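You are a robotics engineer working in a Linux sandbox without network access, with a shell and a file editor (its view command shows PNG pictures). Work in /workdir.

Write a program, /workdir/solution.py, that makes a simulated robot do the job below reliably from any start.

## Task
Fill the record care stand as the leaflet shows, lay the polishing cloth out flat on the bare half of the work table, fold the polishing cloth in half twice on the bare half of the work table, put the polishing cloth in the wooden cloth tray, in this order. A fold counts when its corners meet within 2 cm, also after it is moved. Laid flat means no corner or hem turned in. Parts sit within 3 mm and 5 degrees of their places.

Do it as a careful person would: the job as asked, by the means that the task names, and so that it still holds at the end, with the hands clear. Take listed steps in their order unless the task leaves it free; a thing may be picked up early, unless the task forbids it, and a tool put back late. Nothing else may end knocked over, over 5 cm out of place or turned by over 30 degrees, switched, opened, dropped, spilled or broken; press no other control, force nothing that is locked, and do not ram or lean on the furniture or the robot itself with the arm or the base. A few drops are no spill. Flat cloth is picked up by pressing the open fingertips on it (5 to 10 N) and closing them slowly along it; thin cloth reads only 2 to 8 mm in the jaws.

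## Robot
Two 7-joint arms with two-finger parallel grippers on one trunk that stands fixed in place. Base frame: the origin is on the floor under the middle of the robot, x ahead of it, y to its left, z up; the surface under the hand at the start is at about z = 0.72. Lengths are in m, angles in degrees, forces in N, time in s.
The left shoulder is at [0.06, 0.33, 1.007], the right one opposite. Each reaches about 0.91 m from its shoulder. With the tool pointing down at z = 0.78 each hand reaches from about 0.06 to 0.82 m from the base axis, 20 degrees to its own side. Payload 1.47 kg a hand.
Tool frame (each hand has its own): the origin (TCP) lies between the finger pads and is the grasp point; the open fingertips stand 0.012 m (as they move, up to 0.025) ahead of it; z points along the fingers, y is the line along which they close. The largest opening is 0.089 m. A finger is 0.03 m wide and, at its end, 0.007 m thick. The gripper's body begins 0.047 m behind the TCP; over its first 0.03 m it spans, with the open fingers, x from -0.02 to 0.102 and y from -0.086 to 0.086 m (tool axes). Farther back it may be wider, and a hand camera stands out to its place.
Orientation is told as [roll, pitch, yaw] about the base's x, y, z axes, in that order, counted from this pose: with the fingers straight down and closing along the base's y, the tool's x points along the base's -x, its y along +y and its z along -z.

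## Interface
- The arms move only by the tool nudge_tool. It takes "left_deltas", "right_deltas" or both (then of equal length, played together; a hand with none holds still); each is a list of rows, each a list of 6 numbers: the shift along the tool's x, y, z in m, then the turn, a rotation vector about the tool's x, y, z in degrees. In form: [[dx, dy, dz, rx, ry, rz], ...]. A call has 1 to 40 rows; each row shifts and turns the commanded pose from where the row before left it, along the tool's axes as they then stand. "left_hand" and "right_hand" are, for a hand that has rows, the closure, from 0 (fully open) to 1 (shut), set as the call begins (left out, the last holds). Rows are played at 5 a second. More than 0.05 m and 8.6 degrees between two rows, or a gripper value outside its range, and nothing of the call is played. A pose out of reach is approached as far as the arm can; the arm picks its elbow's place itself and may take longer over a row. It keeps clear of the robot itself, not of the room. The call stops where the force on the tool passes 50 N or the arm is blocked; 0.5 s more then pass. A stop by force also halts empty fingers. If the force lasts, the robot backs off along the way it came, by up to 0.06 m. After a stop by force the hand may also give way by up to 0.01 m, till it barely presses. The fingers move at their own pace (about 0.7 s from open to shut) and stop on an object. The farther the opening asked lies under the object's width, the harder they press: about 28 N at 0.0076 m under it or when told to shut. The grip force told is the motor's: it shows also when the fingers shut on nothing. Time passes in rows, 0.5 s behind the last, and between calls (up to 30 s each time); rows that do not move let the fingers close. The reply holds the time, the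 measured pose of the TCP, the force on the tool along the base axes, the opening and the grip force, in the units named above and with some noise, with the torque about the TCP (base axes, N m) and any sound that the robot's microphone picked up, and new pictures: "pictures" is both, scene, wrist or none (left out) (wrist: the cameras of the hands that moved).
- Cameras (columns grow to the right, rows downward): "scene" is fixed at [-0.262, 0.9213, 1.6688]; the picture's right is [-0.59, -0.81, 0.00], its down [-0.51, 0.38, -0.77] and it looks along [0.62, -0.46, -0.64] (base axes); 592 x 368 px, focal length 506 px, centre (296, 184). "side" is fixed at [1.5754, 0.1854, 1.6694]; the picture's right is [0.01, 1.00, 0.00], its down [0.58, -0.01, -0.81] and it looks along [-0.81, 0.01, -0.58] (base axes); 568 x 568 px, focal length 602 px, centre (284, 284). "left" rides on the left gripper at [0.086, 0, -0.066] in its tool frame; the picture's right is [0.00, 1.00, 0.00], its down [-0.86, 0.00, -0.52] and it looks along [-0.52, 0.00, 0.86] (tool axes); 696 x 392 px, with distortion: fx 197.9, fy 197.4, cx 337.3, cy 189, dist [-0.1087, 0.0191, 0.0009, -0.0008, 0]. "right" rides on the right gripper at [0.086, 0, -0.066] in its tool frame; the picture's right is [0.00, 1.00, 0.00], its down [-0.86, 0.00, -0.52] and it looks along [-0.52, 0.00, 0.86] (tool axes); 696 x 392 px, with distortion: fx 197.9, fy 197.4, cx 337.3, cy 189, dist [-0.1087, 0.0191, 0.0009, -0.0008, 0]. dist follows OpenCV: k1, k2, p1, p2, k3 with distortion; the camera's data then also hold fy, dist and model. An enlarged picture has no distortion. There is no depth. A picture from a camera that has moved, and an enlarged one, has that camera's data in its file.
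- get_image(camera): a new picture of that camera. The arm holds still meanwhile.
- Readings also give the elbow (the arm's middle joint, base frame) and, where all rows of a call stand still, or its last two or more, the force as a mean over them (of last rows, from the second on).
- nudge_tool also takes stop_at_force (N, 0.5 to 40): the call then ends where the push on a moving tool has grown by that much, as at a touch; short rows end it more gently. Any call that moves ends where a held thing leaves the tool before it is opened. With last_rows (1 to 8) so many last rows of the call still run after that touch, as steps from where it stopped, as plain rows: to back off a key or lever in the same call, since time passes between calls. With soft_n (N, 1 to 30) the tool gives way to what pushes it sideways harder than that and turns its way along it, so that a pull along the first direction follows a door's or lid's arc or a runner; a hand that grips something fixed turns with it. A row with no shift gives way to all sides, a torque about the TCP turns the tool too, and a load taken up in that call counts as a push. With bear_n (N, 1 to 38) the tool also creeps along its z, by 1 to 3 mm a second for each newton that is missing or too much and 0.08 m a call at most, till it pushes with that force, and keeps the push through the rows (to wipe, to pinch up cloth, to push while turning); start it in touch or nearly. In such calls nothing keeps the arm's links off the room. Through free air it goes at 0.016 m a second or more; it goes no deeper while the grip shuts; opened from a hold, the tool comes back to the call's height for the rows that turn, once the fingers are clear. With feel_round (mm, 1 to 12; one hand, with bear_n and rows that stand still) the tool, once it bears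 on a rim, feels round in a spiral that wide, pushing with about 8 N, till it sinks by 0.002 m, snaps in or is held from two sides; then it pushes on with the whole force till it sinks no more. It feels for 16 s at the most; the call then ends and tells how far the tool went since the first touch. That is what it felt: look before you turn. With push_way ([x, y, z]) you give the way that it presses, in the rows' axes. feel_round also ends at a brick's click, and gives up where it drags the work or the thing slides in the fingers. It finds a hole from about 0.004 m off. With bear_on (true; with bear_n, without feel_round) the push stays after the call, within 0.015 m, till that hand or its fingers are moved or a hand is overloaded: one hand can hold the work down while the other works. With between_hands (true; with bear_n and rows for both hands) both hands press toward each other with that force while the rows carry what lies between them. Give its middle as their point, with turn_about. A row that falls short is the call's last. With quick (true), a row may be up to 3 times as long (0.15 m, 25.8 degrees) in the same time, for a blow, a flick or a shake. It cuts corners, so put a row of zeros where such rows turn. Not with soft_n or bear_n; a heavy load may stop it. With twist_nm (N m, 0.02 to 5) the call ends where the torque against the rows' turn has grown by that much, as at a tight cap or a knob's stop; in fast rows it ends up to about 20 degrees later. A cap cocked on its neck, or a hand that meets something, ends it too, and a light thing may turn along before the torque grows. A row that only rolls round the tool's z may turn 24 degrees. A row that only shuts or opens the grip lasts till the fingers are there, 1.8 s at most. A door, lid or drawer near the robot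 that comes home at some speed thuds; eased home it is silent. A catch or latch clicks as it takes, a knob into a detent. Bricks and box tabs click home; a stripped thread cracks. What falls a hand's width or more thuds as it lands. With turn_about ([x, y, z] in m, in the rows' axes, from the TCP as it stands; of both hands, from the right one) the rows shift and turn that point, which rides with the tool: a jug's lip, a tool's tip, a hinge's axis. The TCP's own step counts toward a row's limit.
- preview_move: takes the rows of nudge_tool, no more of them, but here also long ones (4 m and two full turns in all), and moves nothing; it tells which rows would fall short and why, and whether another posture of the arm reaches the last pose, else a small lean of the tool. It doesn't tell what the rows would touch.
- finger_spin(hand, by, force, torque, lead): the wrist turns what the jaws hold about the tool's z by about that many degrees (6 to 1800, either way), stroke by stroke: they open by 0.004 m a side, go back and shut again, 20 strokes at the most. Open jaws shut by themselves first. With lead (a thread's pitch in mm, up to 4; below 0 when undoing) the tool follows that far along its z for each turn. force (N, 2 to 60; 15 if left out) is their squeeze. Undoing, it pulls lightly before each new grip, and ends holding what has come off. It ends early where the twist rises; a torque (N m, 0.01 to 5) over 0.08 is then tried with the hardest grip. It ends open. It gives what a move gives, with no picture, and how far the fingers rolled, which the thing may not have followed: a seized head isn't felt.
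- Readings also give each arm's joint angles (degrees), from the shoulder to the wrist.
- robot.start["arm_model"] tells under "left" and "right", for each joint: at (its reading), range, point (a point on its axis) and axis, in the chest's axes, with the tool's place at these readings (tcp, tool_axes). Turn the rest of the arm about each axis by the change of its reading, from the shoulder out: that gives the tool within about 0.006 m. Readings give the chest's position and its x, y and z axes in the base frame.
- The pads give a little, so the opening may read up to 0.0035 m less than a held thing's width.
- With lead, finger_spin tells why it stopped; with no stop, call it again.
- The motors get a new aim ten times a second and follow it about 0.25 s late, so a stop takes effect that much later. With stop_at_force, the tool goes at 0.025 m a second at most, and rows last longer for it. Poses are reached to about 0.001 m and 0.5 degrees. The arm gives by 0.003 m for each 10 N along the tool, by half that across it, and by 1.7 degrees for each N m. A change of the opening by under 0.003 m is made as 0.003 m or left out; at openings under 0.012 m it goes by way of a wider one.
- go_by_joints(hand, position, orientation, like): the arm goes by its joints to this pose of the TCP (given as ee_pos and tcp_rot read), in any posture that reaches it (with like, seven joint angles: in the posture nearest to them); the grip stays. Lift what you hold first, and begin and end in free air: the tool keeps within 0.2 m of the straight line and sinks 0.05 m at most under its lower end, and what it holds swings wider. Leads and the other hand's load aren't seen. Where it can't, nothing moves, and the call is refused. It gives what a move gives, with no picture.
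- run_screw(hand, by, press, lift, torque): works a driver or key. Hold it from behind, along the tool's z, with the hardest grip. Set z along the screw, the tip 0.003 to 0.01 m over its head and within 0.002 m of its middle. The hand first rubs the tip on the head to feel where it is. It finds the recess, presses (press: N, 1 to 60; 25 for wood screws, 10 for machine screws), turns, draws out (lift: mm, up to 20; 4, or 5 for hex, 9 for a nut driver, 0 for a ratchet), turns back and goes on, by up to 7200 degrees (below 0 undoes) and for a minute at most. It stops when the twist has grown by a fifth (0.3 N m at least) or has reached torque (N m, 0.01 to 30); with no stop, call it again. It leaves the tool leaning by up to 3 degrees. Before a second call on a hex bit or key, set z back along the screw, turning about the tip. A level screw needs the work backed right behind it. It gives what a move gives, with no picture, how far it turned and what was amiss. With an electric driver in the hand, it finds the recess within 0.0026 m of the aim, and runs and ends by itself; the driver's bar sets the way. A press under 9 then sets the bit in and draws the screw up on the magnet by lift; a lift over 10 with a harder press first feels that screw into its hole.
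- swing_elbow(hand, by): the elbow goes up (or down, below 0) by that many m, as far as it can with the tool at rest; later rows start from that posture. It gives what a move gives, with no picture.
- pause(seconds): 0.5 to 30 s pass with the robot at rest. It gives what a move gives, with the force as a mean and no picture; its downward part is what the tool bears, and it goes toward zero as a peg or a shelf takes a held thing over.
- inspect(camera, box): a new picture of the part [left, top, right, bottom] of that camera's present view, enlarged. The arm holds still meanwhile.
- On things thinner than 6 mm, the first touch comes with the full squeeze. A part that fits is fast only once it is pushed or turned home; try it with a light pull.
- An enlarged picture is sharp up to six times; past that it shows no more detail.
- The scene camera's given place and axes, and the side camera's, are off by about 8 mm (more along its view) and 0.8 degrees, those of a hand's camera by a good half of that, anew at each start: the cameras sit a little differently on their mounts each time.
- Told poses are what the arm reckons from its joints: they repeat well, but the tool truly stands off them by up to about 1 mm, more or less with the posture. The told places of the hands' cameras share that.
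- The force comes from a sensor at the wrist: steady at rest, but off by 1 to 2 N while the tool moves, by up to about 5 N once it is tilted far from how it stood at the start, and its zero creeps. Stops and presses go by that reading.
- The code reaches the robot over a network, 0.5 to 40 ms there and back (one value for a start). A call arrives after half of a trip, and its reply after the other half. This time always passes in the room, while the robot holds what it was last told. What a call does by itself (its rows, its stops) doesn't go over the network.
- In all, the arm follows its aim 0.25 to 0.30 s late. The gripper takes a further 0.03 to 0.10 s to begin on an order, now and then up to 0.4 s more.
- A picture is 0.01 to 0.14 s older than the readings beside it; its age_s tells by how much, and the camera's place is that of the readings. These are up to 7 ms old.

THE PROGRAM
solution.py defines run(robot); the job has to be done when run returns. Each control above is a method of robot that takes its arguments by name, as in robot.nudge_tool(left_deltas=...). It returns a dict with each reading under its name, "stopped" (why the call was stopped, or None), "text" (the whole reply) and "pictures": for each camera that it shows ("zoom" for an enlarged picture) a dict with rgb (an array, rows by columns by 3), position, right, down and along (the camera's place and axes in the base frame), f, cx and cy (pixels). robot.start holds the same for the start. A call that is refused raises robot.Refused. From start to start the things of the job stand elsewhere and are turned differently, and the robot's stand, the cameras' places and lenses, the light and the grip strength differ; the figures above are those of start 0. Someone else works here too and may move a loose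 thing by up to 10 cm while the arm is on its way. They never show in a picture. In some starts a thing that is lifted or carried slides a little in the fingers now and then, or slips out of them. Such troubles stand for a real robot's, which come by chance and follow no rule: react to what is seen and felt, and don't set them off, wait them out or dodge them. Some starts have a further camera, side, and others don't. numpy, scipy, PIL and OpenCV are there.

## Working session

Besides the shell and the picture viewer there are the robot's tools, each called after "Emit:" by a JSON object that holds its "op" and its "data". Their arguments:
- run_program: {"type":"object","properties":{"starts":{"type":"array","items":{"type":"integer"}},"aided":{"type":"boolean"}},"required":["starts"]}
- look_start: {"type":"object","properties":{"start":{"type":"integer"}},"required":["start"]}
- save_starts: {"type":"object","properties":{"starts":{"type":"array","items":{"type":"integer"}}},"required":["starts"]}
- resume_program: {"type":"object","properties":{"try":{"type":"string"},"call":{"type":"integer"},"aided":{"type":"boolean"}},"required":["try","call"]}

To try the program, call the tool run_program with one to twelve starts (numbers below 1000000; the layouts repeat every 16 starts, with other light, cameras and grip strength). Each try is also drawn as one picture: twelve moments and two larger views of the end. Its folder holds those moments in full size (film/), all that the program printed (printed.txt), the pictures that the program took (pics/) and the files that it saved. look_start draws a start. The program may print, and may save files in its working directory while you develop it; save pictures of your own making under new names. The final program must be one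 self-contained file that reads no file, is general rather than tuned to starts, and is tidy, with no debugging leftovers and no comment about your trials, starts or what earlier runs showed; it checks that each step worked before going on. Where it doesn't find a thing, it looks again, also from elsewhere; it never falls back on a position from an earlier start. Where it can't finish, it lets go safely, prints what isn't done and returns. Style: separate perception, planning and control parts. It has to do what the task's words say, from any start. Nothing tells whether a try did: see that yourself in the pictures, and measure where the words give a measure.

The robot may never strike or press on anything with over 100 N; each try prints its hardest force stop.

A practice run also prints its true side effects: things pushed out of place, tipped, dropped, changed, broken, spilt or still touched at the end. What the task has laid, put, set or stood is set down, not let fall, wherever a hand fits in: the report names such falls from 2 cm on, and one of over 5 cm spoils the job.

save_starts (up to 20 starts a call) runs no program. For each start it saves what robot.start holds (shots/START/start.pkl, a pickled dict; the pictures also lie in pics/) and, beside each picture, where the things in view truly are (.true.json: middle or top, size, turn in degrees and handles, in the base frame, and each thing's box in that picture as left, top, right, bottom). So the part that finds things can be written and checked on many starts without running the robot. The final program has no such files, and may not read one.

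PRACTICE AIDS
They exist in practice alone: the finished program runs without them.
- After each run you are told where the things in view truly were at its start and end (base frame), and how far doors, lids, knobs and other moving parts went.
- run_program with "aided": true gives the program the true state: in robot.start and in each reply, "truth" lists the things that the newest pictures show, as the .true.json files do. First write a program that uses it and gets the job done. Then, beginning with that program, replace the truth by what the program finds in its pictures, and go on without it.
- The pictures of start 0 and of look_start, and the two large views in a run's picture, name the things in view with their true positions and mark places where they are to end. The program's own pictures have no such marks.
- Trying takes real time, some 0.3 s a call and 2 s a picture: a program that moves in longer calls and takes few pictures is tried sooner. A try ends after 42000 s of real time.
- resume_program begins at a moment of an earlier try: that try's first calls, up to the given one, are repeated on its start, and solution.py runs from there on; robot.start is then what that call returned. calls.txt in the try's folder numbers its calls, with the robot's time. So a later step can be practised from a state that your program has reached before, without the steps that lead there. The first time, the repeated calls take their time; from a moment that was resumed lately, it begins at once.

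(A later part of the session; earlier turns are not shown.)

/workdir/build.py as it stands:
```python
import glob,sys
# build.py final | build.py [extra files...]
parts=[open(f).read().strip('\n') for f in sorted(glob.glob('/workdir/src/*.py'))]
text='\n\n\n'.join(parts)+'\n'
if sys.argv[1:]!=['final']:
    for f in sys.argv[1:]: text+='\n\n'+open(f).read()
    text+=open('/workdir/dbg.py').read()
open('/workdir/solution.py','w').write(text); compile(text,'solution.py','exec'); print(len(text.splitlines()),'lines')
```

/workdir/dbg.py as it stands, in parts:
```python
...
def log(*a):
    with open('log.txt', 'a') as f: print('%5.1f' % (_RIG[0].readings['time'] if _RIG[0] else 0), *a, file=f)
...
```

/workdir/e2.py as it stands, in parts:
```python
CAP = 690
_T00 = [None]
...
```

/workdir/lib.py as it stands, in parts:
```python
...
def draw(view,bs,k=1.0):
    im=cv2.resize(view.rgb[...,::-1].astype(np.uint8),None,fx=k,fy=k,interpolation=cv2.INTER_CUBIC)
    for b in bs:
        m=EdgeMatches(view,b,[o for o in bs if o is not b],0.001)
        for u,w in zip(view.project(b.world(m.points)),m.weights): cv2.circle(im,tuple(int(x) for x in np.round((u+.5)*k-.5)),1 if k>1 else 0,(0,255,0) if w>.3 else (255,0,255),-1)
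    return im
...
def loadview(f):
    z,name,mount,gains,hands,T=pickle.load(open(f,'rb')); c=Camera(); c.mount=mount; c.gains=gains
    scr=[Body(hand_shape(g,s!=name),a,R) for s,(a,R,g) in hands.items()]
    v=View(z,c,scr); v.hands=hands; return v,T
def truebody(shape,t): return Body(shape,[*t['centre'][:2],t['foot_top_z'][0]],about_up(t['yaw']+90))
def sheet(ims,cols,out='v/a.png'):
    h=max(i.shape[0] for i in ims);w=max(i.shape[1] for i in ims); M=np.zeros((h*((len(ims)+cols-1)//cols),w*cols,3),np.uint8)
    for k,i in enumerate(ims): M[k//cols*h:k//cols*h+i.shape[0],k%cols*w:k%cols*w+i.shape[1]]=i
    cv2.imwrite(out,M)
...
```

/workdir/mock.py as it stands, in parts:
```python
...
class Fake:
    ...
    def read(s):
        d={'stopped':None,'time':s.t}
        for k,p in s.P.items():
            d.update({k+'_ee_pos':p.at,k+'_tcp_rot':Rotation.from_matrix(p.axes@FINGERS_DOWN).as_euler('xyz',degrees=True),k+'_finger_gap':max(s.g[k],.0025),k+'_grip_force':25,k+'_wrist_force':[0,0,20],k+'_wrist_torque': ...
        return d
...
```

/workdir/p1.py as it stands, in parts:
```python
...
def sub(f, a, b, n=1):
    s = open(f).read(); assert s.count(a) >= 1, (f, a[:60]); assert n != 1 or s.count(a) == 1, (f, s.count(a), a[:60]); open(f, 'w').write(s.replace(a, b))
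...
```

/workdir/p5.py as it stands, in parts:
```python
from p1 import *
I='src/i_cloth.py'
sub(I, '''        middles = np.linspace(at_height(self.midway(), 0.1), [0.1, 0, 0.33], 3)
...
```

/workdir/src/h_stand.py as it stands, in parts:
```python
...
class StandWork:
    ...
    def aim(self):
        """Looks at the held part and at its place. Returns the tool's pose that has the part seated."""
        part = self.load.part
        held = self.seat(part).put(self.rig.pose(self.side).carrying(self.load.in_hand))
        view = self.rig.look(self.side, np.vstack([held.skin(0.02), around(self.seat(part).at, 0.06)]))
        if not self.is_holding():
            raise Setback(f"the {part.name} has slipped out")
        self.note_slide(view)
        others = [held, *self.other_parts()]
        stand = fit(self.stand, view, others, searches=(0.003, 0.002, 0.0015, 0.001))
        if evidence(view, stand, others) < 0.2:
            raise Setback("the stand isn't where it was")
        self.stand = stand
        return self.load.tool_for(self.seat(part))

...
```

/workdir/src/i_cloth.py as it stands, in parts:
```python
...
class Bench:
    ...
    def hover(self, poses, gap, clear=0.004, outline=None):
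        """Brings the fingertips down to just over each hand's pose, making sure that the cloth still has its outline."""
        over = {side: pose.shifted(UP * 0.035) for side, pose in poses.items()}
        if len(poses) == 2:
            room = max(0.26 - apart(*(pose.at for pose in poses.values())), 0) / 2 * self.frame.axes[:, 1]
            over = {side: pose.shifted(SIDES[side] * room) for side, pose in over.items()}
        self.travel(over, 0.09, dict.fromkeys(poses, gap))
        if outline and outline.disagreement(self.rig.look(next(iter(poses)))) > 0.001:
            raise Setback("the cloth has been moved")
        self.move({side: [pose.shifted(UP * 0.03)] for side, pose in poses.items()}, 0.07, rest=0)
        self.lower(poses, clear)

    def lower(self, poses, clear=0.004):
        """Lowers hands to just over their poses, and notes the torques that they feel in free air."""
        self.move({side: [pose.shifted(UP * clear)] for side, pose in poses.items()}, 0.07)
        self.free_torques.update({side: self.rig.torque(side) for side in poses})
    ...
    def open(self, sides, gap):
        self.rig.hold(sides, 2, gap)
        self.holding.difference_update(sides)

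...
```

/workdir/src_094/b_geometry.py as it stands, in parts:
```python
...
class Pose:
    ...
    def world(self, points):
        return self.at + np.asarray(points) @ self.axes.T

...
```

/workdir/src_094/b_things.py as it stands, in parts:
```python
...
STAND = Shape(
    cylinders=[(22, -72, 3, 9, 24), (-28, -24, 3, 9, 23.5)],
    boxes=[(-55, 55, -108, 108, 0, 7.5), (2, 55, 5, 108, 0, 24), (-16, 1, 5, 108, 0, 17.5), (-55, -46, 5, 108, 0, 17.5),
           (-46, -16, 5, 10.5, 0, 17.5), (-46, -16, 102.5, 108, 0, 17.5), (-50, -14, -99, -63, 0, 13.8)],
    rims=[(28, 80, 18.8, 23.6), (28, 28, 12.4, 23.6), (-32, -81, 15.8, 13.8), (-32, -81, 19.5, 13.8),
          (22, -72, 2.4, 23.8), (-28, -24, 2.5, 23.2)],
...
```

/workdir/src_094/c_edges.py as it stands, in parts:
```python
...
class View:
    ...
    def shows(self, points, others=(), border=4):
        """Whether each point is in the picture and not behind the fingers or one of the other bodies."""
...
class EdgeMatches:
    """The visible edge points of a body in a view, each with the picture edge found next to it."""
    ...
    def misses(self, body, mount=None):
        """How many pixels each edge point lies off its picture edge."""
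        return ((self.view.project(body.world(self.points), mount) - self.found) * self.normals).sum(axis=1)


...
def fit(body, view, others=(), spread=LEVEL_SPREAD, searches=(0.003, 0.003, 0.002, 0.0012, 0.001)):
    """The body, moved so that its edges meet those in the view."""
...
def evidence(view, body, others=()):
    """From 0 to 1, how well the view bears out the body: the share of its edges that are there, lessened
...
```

```bash
cd /workdir && grep -B1 'stand ev 0.[234]' runs/094*/log.txt | grep -v '^--' | cut -c1-150 | head -30; grep -n "def evidence" -A22 src/c_edges.py; grep -n "def look" -A24 src/g_control.py; cat lib.py | head -40
```

```text
runs/094_start39/log.txt-247.1 #111 look left
runs/094_start39/log.txt:247.1   slide  [-0.1  0.   0.2] [-0.1 -0.2  0. ] ev0 1.00 unmoved 1.00 fit 1.00 stand ev 0.29
runs/094_start43/log.txt-148.1 #83 look left
runs/094_start43/log.txt:148.1   slide  [-0.2  0.2 -0.3] [ 0.2 -0.1 -0. ] ev0 0.99 unmoved 0.96 fit 1.00 stand ev 0.33
runs/094_start43/log.txt-177.0 #98 look left
runs/094_start43/log.txt:177.0   slide  [-0.2 -0.1 -0.7] [ 0.  -0.2 -0. ] ev0 0.99 unmoved 0.76 fit 1.00 stand ev 0.32
runs/094_start43/log.txt-206.6 #113 look left
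runs/094_start43/log.txt:206.6   slide  [-0.1  0.2 -0. ] [ 0.3 -0.1  0. ] ev0 1.00 unmoved 0.98 fit 1.00 stand ev 0.33
runs/094_start43/log.txt-236.3 #128 look left
runs/094_start43/log.txt:236.3   slide  [-0.  -0.   0.3] [ 0.2 -0.1  0. ] ev0 1.00 unmoved 0.98 fit 0.98 stand ev 0.32
runs/094_start43/log.txt-265.7 #143 look left
runs/094_start43/log.txt:265.7   slide  [-0.2  0.1  0.5] [ 0.6 -0.1  0. ] ev0 1.00 unmoved 0.98 fit 1.00 stand ev 0.33
runs/094_start43/log.txt-295.1 #158 look left
runs/094_start43/log.txt:295.1   slide  [-0.2  0.1 -0.4] [ 0.4 -0.1  0. ] ev0 0.99 unmoved 0.93 fit 0.98 stand ev 0.31
runs/094_start43/log.txt-324.7 #173 look left
runs/094_start43/log.txt:324.7   slide  [ 0.1  0.1 -0.4] [ 0.3 -0.2 -0. ] ev0 0.99 unmoved 0.98 fit 0.96 stand ev 0.31
runs/094_start44/log.txt-147.7 #83 look left
runs/094_start44/log.txt:147.7   slide  [ 0.3  0.3 -0.3] [ 0.1 -0.2  0. ] ev0 1.00 unmoved 0.93 fit 1.00 stand ev 0.39
runs/094_start50/log.txt-149.9 #82 look left
runs/094_start50/log.txt:149.9   slide  [-0.7  0.1  0. ] [-0.  -0.2 -0. ] ev0 1.00 unmoved 0.83 fit 1.00 stand ev 0.32
173:def evidence(view, body, others=()):
174-    """From 0 to 1, how well the view bears out the body: the share of its edges that are there, lessened
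175-    where its colour isn't. Zero where too little of it is in sight."""
176-    match = EdgeMatches(view, body, others, 0.001)
177-    if len(match.points) < 30:
178-        return 0.0
179-    near = max(1.0, 0.0006 * view.focal / np.linalg.norm(body.at - view.eye))
180-    edges = float(np.mean(match.weights * (np.abs(match.misses(body)) < near)))
181-    return edges * float(colour_agreement(view, body, np.zeros((1, 1, 3)), lambda spots: view.shows(spots, [body, *others]))[0])
182-
183-
184-def colour_agreement(view, body, shifts, in_sight):
185-    """From 0 to 1 for each shift of the body, how well the view has its colours at the spots that are in sight."""
186-    agreement = np.ones(len(shifts))
187-    for rank, (colour, spots) in enumerate(body.shape.spots.items()):
188-        spots = body.world(spots)
189-        spots = spots[in_sight(spots)]
190-        share = sample(view.mask(colour), view.project(spots + shifts)).mean(axis=1) if len(spots) > 3 else 0.25
191-        agreement *= np.clip(share / 0.55, 0.8 if rank else 0.0, 1.0)
192-    return agreement
193-
194-
195-def likely_places(view, guesses, reach, step, count):
96:    def look(self, name, points=None):
97-        """A view from a camera, enlarged to the given points, or of all that it sees."""
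98-        lens = self.lenses[name]
99-        size = np.array(lens["rgb"].shape[1::-1])
100-        low, high = np.zeros(2), size
101-        if points is not None:
102-            camera = (self.pose(name).carrying(HAND_CAMERA) if name in SIDES
103-                      else Pose(lens["position"], np.c_[lens["right"], lens["down"], lens["along"]]))
104-            seen = camera.local(points)
105-            pixels = seen[:, :2] / np.maximum(seen[:, 2:], 0.02)
106-            squared = np.minimum((pixels ** 2).sum(axis=1, keepdims=True), 4.0)
107-            k1, k2 = lens.get("dist", (0, 0))[:2]
108-            pixels = np.clip(pixels * (1 + k1 * squared + k2 * squared ** 2) * lens["f"] + [lens["cx"], lens["cy"]], 0, size)
109-            half = size / 2 * np.clip((np.ptp(pixels, axis=0) / size).max(), 0.17, 1.0)
110-            middle = np.clip((pixels.min(axis=0) + pixels.max(axis=0)) / 2, half, size - half)
111-            low, high = middle - half, middle + half
112-        picture = self.call("inspect", camera=name, box=[int(round(edge)) for edge in (*low, *high)])["pictures"]["zoom"]
113-        return View(picture, self.cameras[name], [self.hand(side, side != name) for side in SIDES])
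import glob,pickle,json,time,sys,os
for _f in sorted(glob.glob('/workdir/src/*.py')): exec(compile(open(_f).read(),_f,'exec'))
np.set_printoptions(precision=2,suppress=True,linewidth=170)
def draw(view,bs,k=1.0):
    im=cv2.resize(view.rgb[...,::-1].astype(np.uint8),None,fx=k,fy=k,interpolation=cv2.INTER_CUBIC)
    for b in bs:
        m=EdgeMatches(view,b,[o for o in bs if o is not b],0.001)
        for u,w in zip(view.project(b.world(m.points)),m.weights): cv2.circle(im,tuple(int(x) for x in np.round((u+.5)*k-.5)),1 if k>1 else 0,(0,255,0) if w>.3 else (255,0,255),-1)
    return im
def undist(p):
    if 'dist' not in p: return p
    K=np.array([[p['f'],0,p['cx']-.5],[0,p['fy'],p['cy']-.5],[0,0,1]]); K2=K.copy(); K2[0,0]=K2[1,1]=p['f']*.88
    q=dict(p); q['rgb']=cv2.undistort(p['rgb'],K,np.array(p['dist']),None,K2); q['f']=K2[0,0]; return q
def loadview(f):
    z,name,mount,gains,hands,T=pickle.load(open(f,'rb')); c=Camera(); c.mount=mount; c.gains=gains
    scr=[Body(hand_shape(g,s!=name),a,R) for s,(a,R,g) in hands.items()]
    v=View(z,c,scr); v.hands=hands; return v,T
def truebody(shape,t): return Body(shape,[*t['centre'][:2],t['foot_top_z'][0]],about_up(t['yaw']+90))
def sheet(ims,cols,out='v/a.png'):
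    h=max(i.shape[0] for i in ims);w=max(i.shape[1] for i in ims); M=np.zeros((h*((len(ims)+cols-1)//cols),w*cols,3),np.uint8)
    for k,i in enumerate(ims): M[k//cols*h:k//cols*h+i.shape[0],k%cols*w:k%cols*w+i.shape[1]]=i
    cv2.imwrite(out,M)
def planview(f,c,half=0.19,step=0.0006,z=0.722,k=1.0,mount=None,corners=True):
    v,T=loadview(f)
    if mount is not None: v.camera.mount=np.array(mount)
    im,pl=plan_image(v,v.rgb,c,half,step,z); im=im[::-1,::-1,::-1].copy()
    if k!=1: m=cv2.GaussianBlur(im,(0,0),40); im=m+(cv2.GaussianBlur(im,(0,0),1.5)-m)*k
    im=np.clip(im,0,255).astype(np.uint8)
    if corners and 'polishing cloth' in T:
        for i,p in enumerate(T['polishing cloth']['own_corners']):
            u=(int((c[1]+half-p[1])/step),int((c[0]+half-p[0])/step)); cv2.circle(im,u,3,(0,0,255),1); cv2.putText(im,str(i),(u[0]+4,u[1]-4),0,.4,(255,0,0),1)
    return im
def drawplan(view,o,extra=(),k=1.0):
    im=o.plan.of(view,view.rgb)[...,::-1].astype(np.uint8).copy()
    U=lambda p:tuple(int(round(x)) for x in ((np.asarray(p)-o.middle-o.plan.cells[0,0])/o.plan.step)[1::-1])
    for p in o.points[::3]: cv2.circle(im,U(p),0,(255,0,255),-1)
    for p,d,a in o.spikes(): cv2.line(im,U(p),U(p+.02*d),(255,0,0),1)
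    for poly in extra: cv2.polylines(im,[np.array([U(p) for p in poly])],True,(0,0,255),1)
    im=im[::-1,::-1]; return im[120:-130,110:-110].copy()
```

```bash
cd /workdir && cat > t9.py <<'E'
from lib import *
ims=[]
for f in ['runs/094_start43/v083.pkl','runs/094_start39/v111.pkl','runs/094_start50/v082.pkl','runs/094_start52/v082.pkl','runs/094_start41/v082.pkl','runs/094_start42/v082.pkl']:
    if not os.path.exists(f): continue
    v,T=loadview(f); t=T['record care stand']; b=truebody(STAND,t); b=fit(b,v,[],searches=(0.003, 0.002, 0.0015, 0.001))
    m=EdgeMatches(v,b,[],0.001); near=max(1.0,0.0006*v.focal/np.linalg.norm(b.at-v.eye))
    print(f,len(m.points),'edges',np.mean(m.weights*(np.abs(m.misses(b))<near)),'all',evidence(v,b),[(c,int(v.shows(b.world(s),[b]).sum())) for c,s in b.shape.spots.items()])
    ims.append(draw(v,[b]))
sheet(ims,2)
E
python t9.py
```

```text
runs/094_start43/v083.pkl 170 edges 0.45998806 all 0.4599880576133728 [('walnut', 18)]
runs/094_start39/v111.pkl 183 edges 0.45542967 all 0.45542967319488525 [('walnut', 17)]
runs/094_start50/v082.pkl 174 edges 0.4901552 all 0.4901551902294159 [('walnut', 17)]
runs/094_start42/v082.pkl 176 edges 0.65720314 all 0.6572031378746033 [('walnut', 23)]
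```

View /workdir/v/a.png

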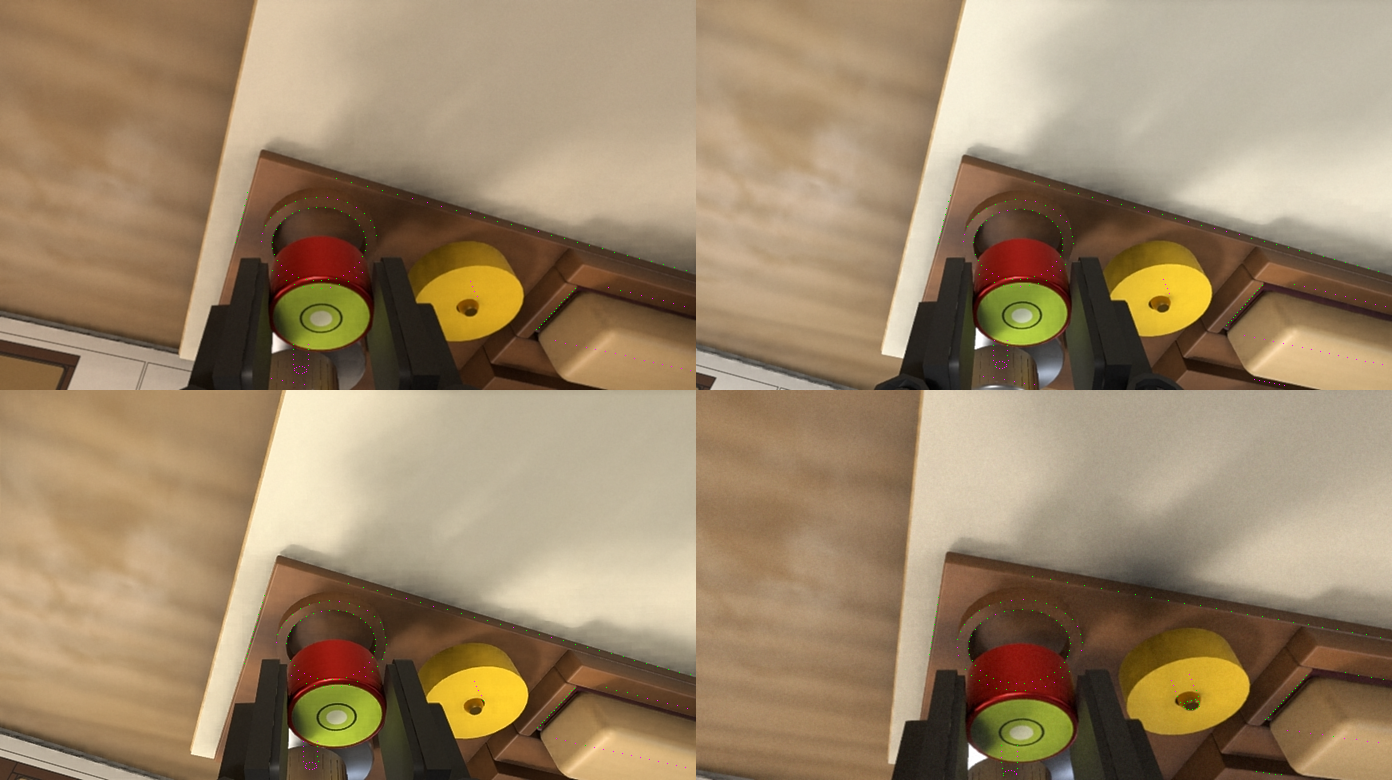

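```bash
cd /workdir && python - <<'E'
from p1 import *
sub('src/h_stand.py','if evidence(view, stand, others) < 0.2:','if evidence(view, stand, others) < 0.17:')
sub('src/i_cloth.py','''        self.lower(poses, clear)

    def lower(self, poses, clear=0.004):
        """Lowers hands to just over their poses, and notes the torques that they feel in free air."""
''','')
sub('src/i_cloth.py','''        """Brings the fingertips down to just over each hand's pose, making sure that the cloth still has its outline."""
''','''        """Brings the fingertips down to just over each hand's pose, making sure that the cloth still has its outline,
        and notes the torques that the hands feel there in free air."""
''')
s=open('e2.py').read(); open('e2_094.py','w').write(s)
open('e2.py','w').write(s[:s.index('FORCE =')].replace('CAP = 690','CAP = 430')+'''MOST_SKEW = 1
_lit = lies_in_tray
def lies_in_tray(o, t):
    r = _lit(o, t)
    if r: log('  > INTRAY')
    return r
''')
E
python f5.py 094 | cut -c1-260; python mock.py 2>&1 | grep -i "fold2\|error\|SETBACK\|Trace"; python mock2.py 094 2>&1 | tail -8
```

```text
094_start39 lift_b [-13.0 yaw -0.3] smooth [-3.5 yaw -1.1] fold_f ord1203 swing [2.2 yaw -2.8] fold_f ord0132 <3 4 e[3.3 3. ] uneven 0.010> shift <3 5 e[1.9 2.3] uneven 0.013>
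094_start41 lift_b [2.6 yaw 1.5] smooth [-2.5 yaw -0.2] fold_f ord1203 swing [4.9 yaw -3.7] fold_f ord0132 <1 2 e[3.2 4.2] uneven 0.010> shift <1 3 e[0.6 3.2] uneven 0.013> lift_b [2.6 yaw 0.8] smooth [0.5 yaw 0.1] fold_f ord0132 <2 -2 e[2.9 3. ] uneven 0.011>
094_start42 lift_b [-14.1 yaw -1.0] smooth [-9.0 yaw -0.0] fold_f ord1203 <-2 -8 e[3.3 3. ] uneven 0.010> shift <-2 -6 e[ 2.3 -1. ] uneven 0.010> lift_b smooth swing [24.9 yaw 1.7] [13.0 yaw -0.1] smooth [-0.5 yaw -0.0] fold_f ord1203 <-2 -2 e[2.5 4. ] uneven 
094_start44 lift_b [-7.5 yaw -0.4] smooth [-1.5 yaw -1.2] fold_f ord1203 <-3 -1 e[2.5 3.2] uneven 0.010> shift <-3 0 e[1.7 2. ] uneven 0.013> shift
094_start47 lift_b [3.1 yaw 0.9] smooth [2.5 yaw -0.6] fold_f ord1203 <-1 -2 e[2.5 0.8] uneven 0.010> shift <0 -2 e[ 1.3 -0.2] uneven 0.011> lift_b [9.0 yaw 0.1] smooth [2.5 yaw 0.3] swing [-3.1 yaw -2.8]
094_start48 swing turn lift_b smooth [26.3 yaw -2.5] swing [3.1 yaw 4.5] fold_f ord0132 <4 5 e[2.3 2.9] uneven 0.012> shift <4 5 e[0.5 2. ] uneven 0.018>
094_start50 lift_b [-6.5 yaw 0.2] smooth [-4.5 yaw -0.7] fold_f ord1203 <-4 -5 e[3.3 3. ] uneven 0.010> shift <-4 -4 e[2.  0.4] uneven 0.013> lift_b [8.5 yaw 0.2]
094_start52 lift_b [-11.0 yaw -0.5] fold_f ord1203 swing [8.0 yaw -2.2] swing [-4.6 yaw -2.5] fold_f ord3021 <-5 -4 e[2.9 3. ] uneven 0.009> shift <-5 -4 e[ 0.6 -4.7] uneven 0.018> shift <-5 -4 e[ 1.  -4.1] uneven 0.015> lift_b [-13.9 yaw 4.0]
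094_start56 lift_b [-3.5 yaw -0.4] fold_f ord1203 <-3 -3 e[3.3 0.2] uneven 0.011> shift <-3 -3 e[-0.1  1. ] uneven 0.014> lift_b swing [-1.2 yaw -3.4] fold_f ord1203 <-1 -2 e[3.  2.9] uneven 0.010> shift <-1 -2 e[1.5 0.6] uneven 0.011> shift
094_start62 lift_b [-8.5 yaw -0.4] smooth [-5.5 yaw -0.6] fold_f ord1203 <-6 -7 e[1.7 2.9] uneven 0.011> shift <-6 -7 e[-0.7 -3.1] uneven 0.020> shift <-5 -6 e[-0.7 -1.2] uneven 0.019> lift_b [-13.5 yaw 0.1] smooth [-7.1 yaw -2.4] fold_f ord3021 <-5 -5 e[1.6 3
094_start65 lift_b [-13.6 yaw -0.6] smooth [-10.5 yaw -0.6] fold_f ord1203 <-6 -9 e[3.1 3.8] uneven 0.010> shift <-6 -8 e[ 1.3 -0.5] uneven 0.011> shift
  fold2     34s stretch 0.617 turn  20..311 lean  3 room  17 | look  9s room 160
  fold2     35s stretch 0.630 turn  29..310 lean  3 room  17 | look  9s room 160
  fold2     35s stretch 0.521 turn  36..324 lean  3 room  17 | look  9s room 160
  fold2     34s stretch 0.529 turn  20..329 lean  3 room  17 | look  9s room 160
44 202:flatten 223:fold_first 243:shift 252:fold_second 287:settle+unfold 303:settle+unfold 312:settle+unfold
47 173:flatten 193:fold_first 213:shift 221:fold_second 255:unfold+unfold 423:flatten 444:swing_round 489:fold_first
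48 264:flatten 282:flatten 325:fold_first 344:shift 352:fold_second 386:settle+unfold 402:unfold+unfold
50 215:flatten 235:fold_first 255:shift 263:fold_second 297:unfold+unfold 474:flatten 506:flatten
52 180:flatten 211:fold_first 257:swing_round 302:fold_first 320:shift 328:shift 336:fold_second 369:settle+unfold 385:unfold+unfold 529:flatten
56 172:fold_first 191:shift 199:fold_second 231:settle+unfold 314:flatten 361:fold_first 379:shift 387:fold_second 420:settle+unfold 436:settle+unfold 445:settle+unfold 461:settle+unfold
62 164:flatten 183:fold_first 201:shift 209:shift 217:fold_second 250:unfold+unfold 458:flatten 477:fold_first 497:shift 505:fold_second 537:settle+unfold 553:settle+unfold 562:settle+unfold
65 179:flatten 200:fold_first 219:shift 228:fold_second 261:settle+unfold 277:settle+unfold 286:settle+unfold 302:unfold+!the cloth is ou
```

```bash
cd /workdir && cp -r src src_099 && python build.py xp.py xq.py e2.py && rm -f STOPFILE
```

```text
2550 lines
```

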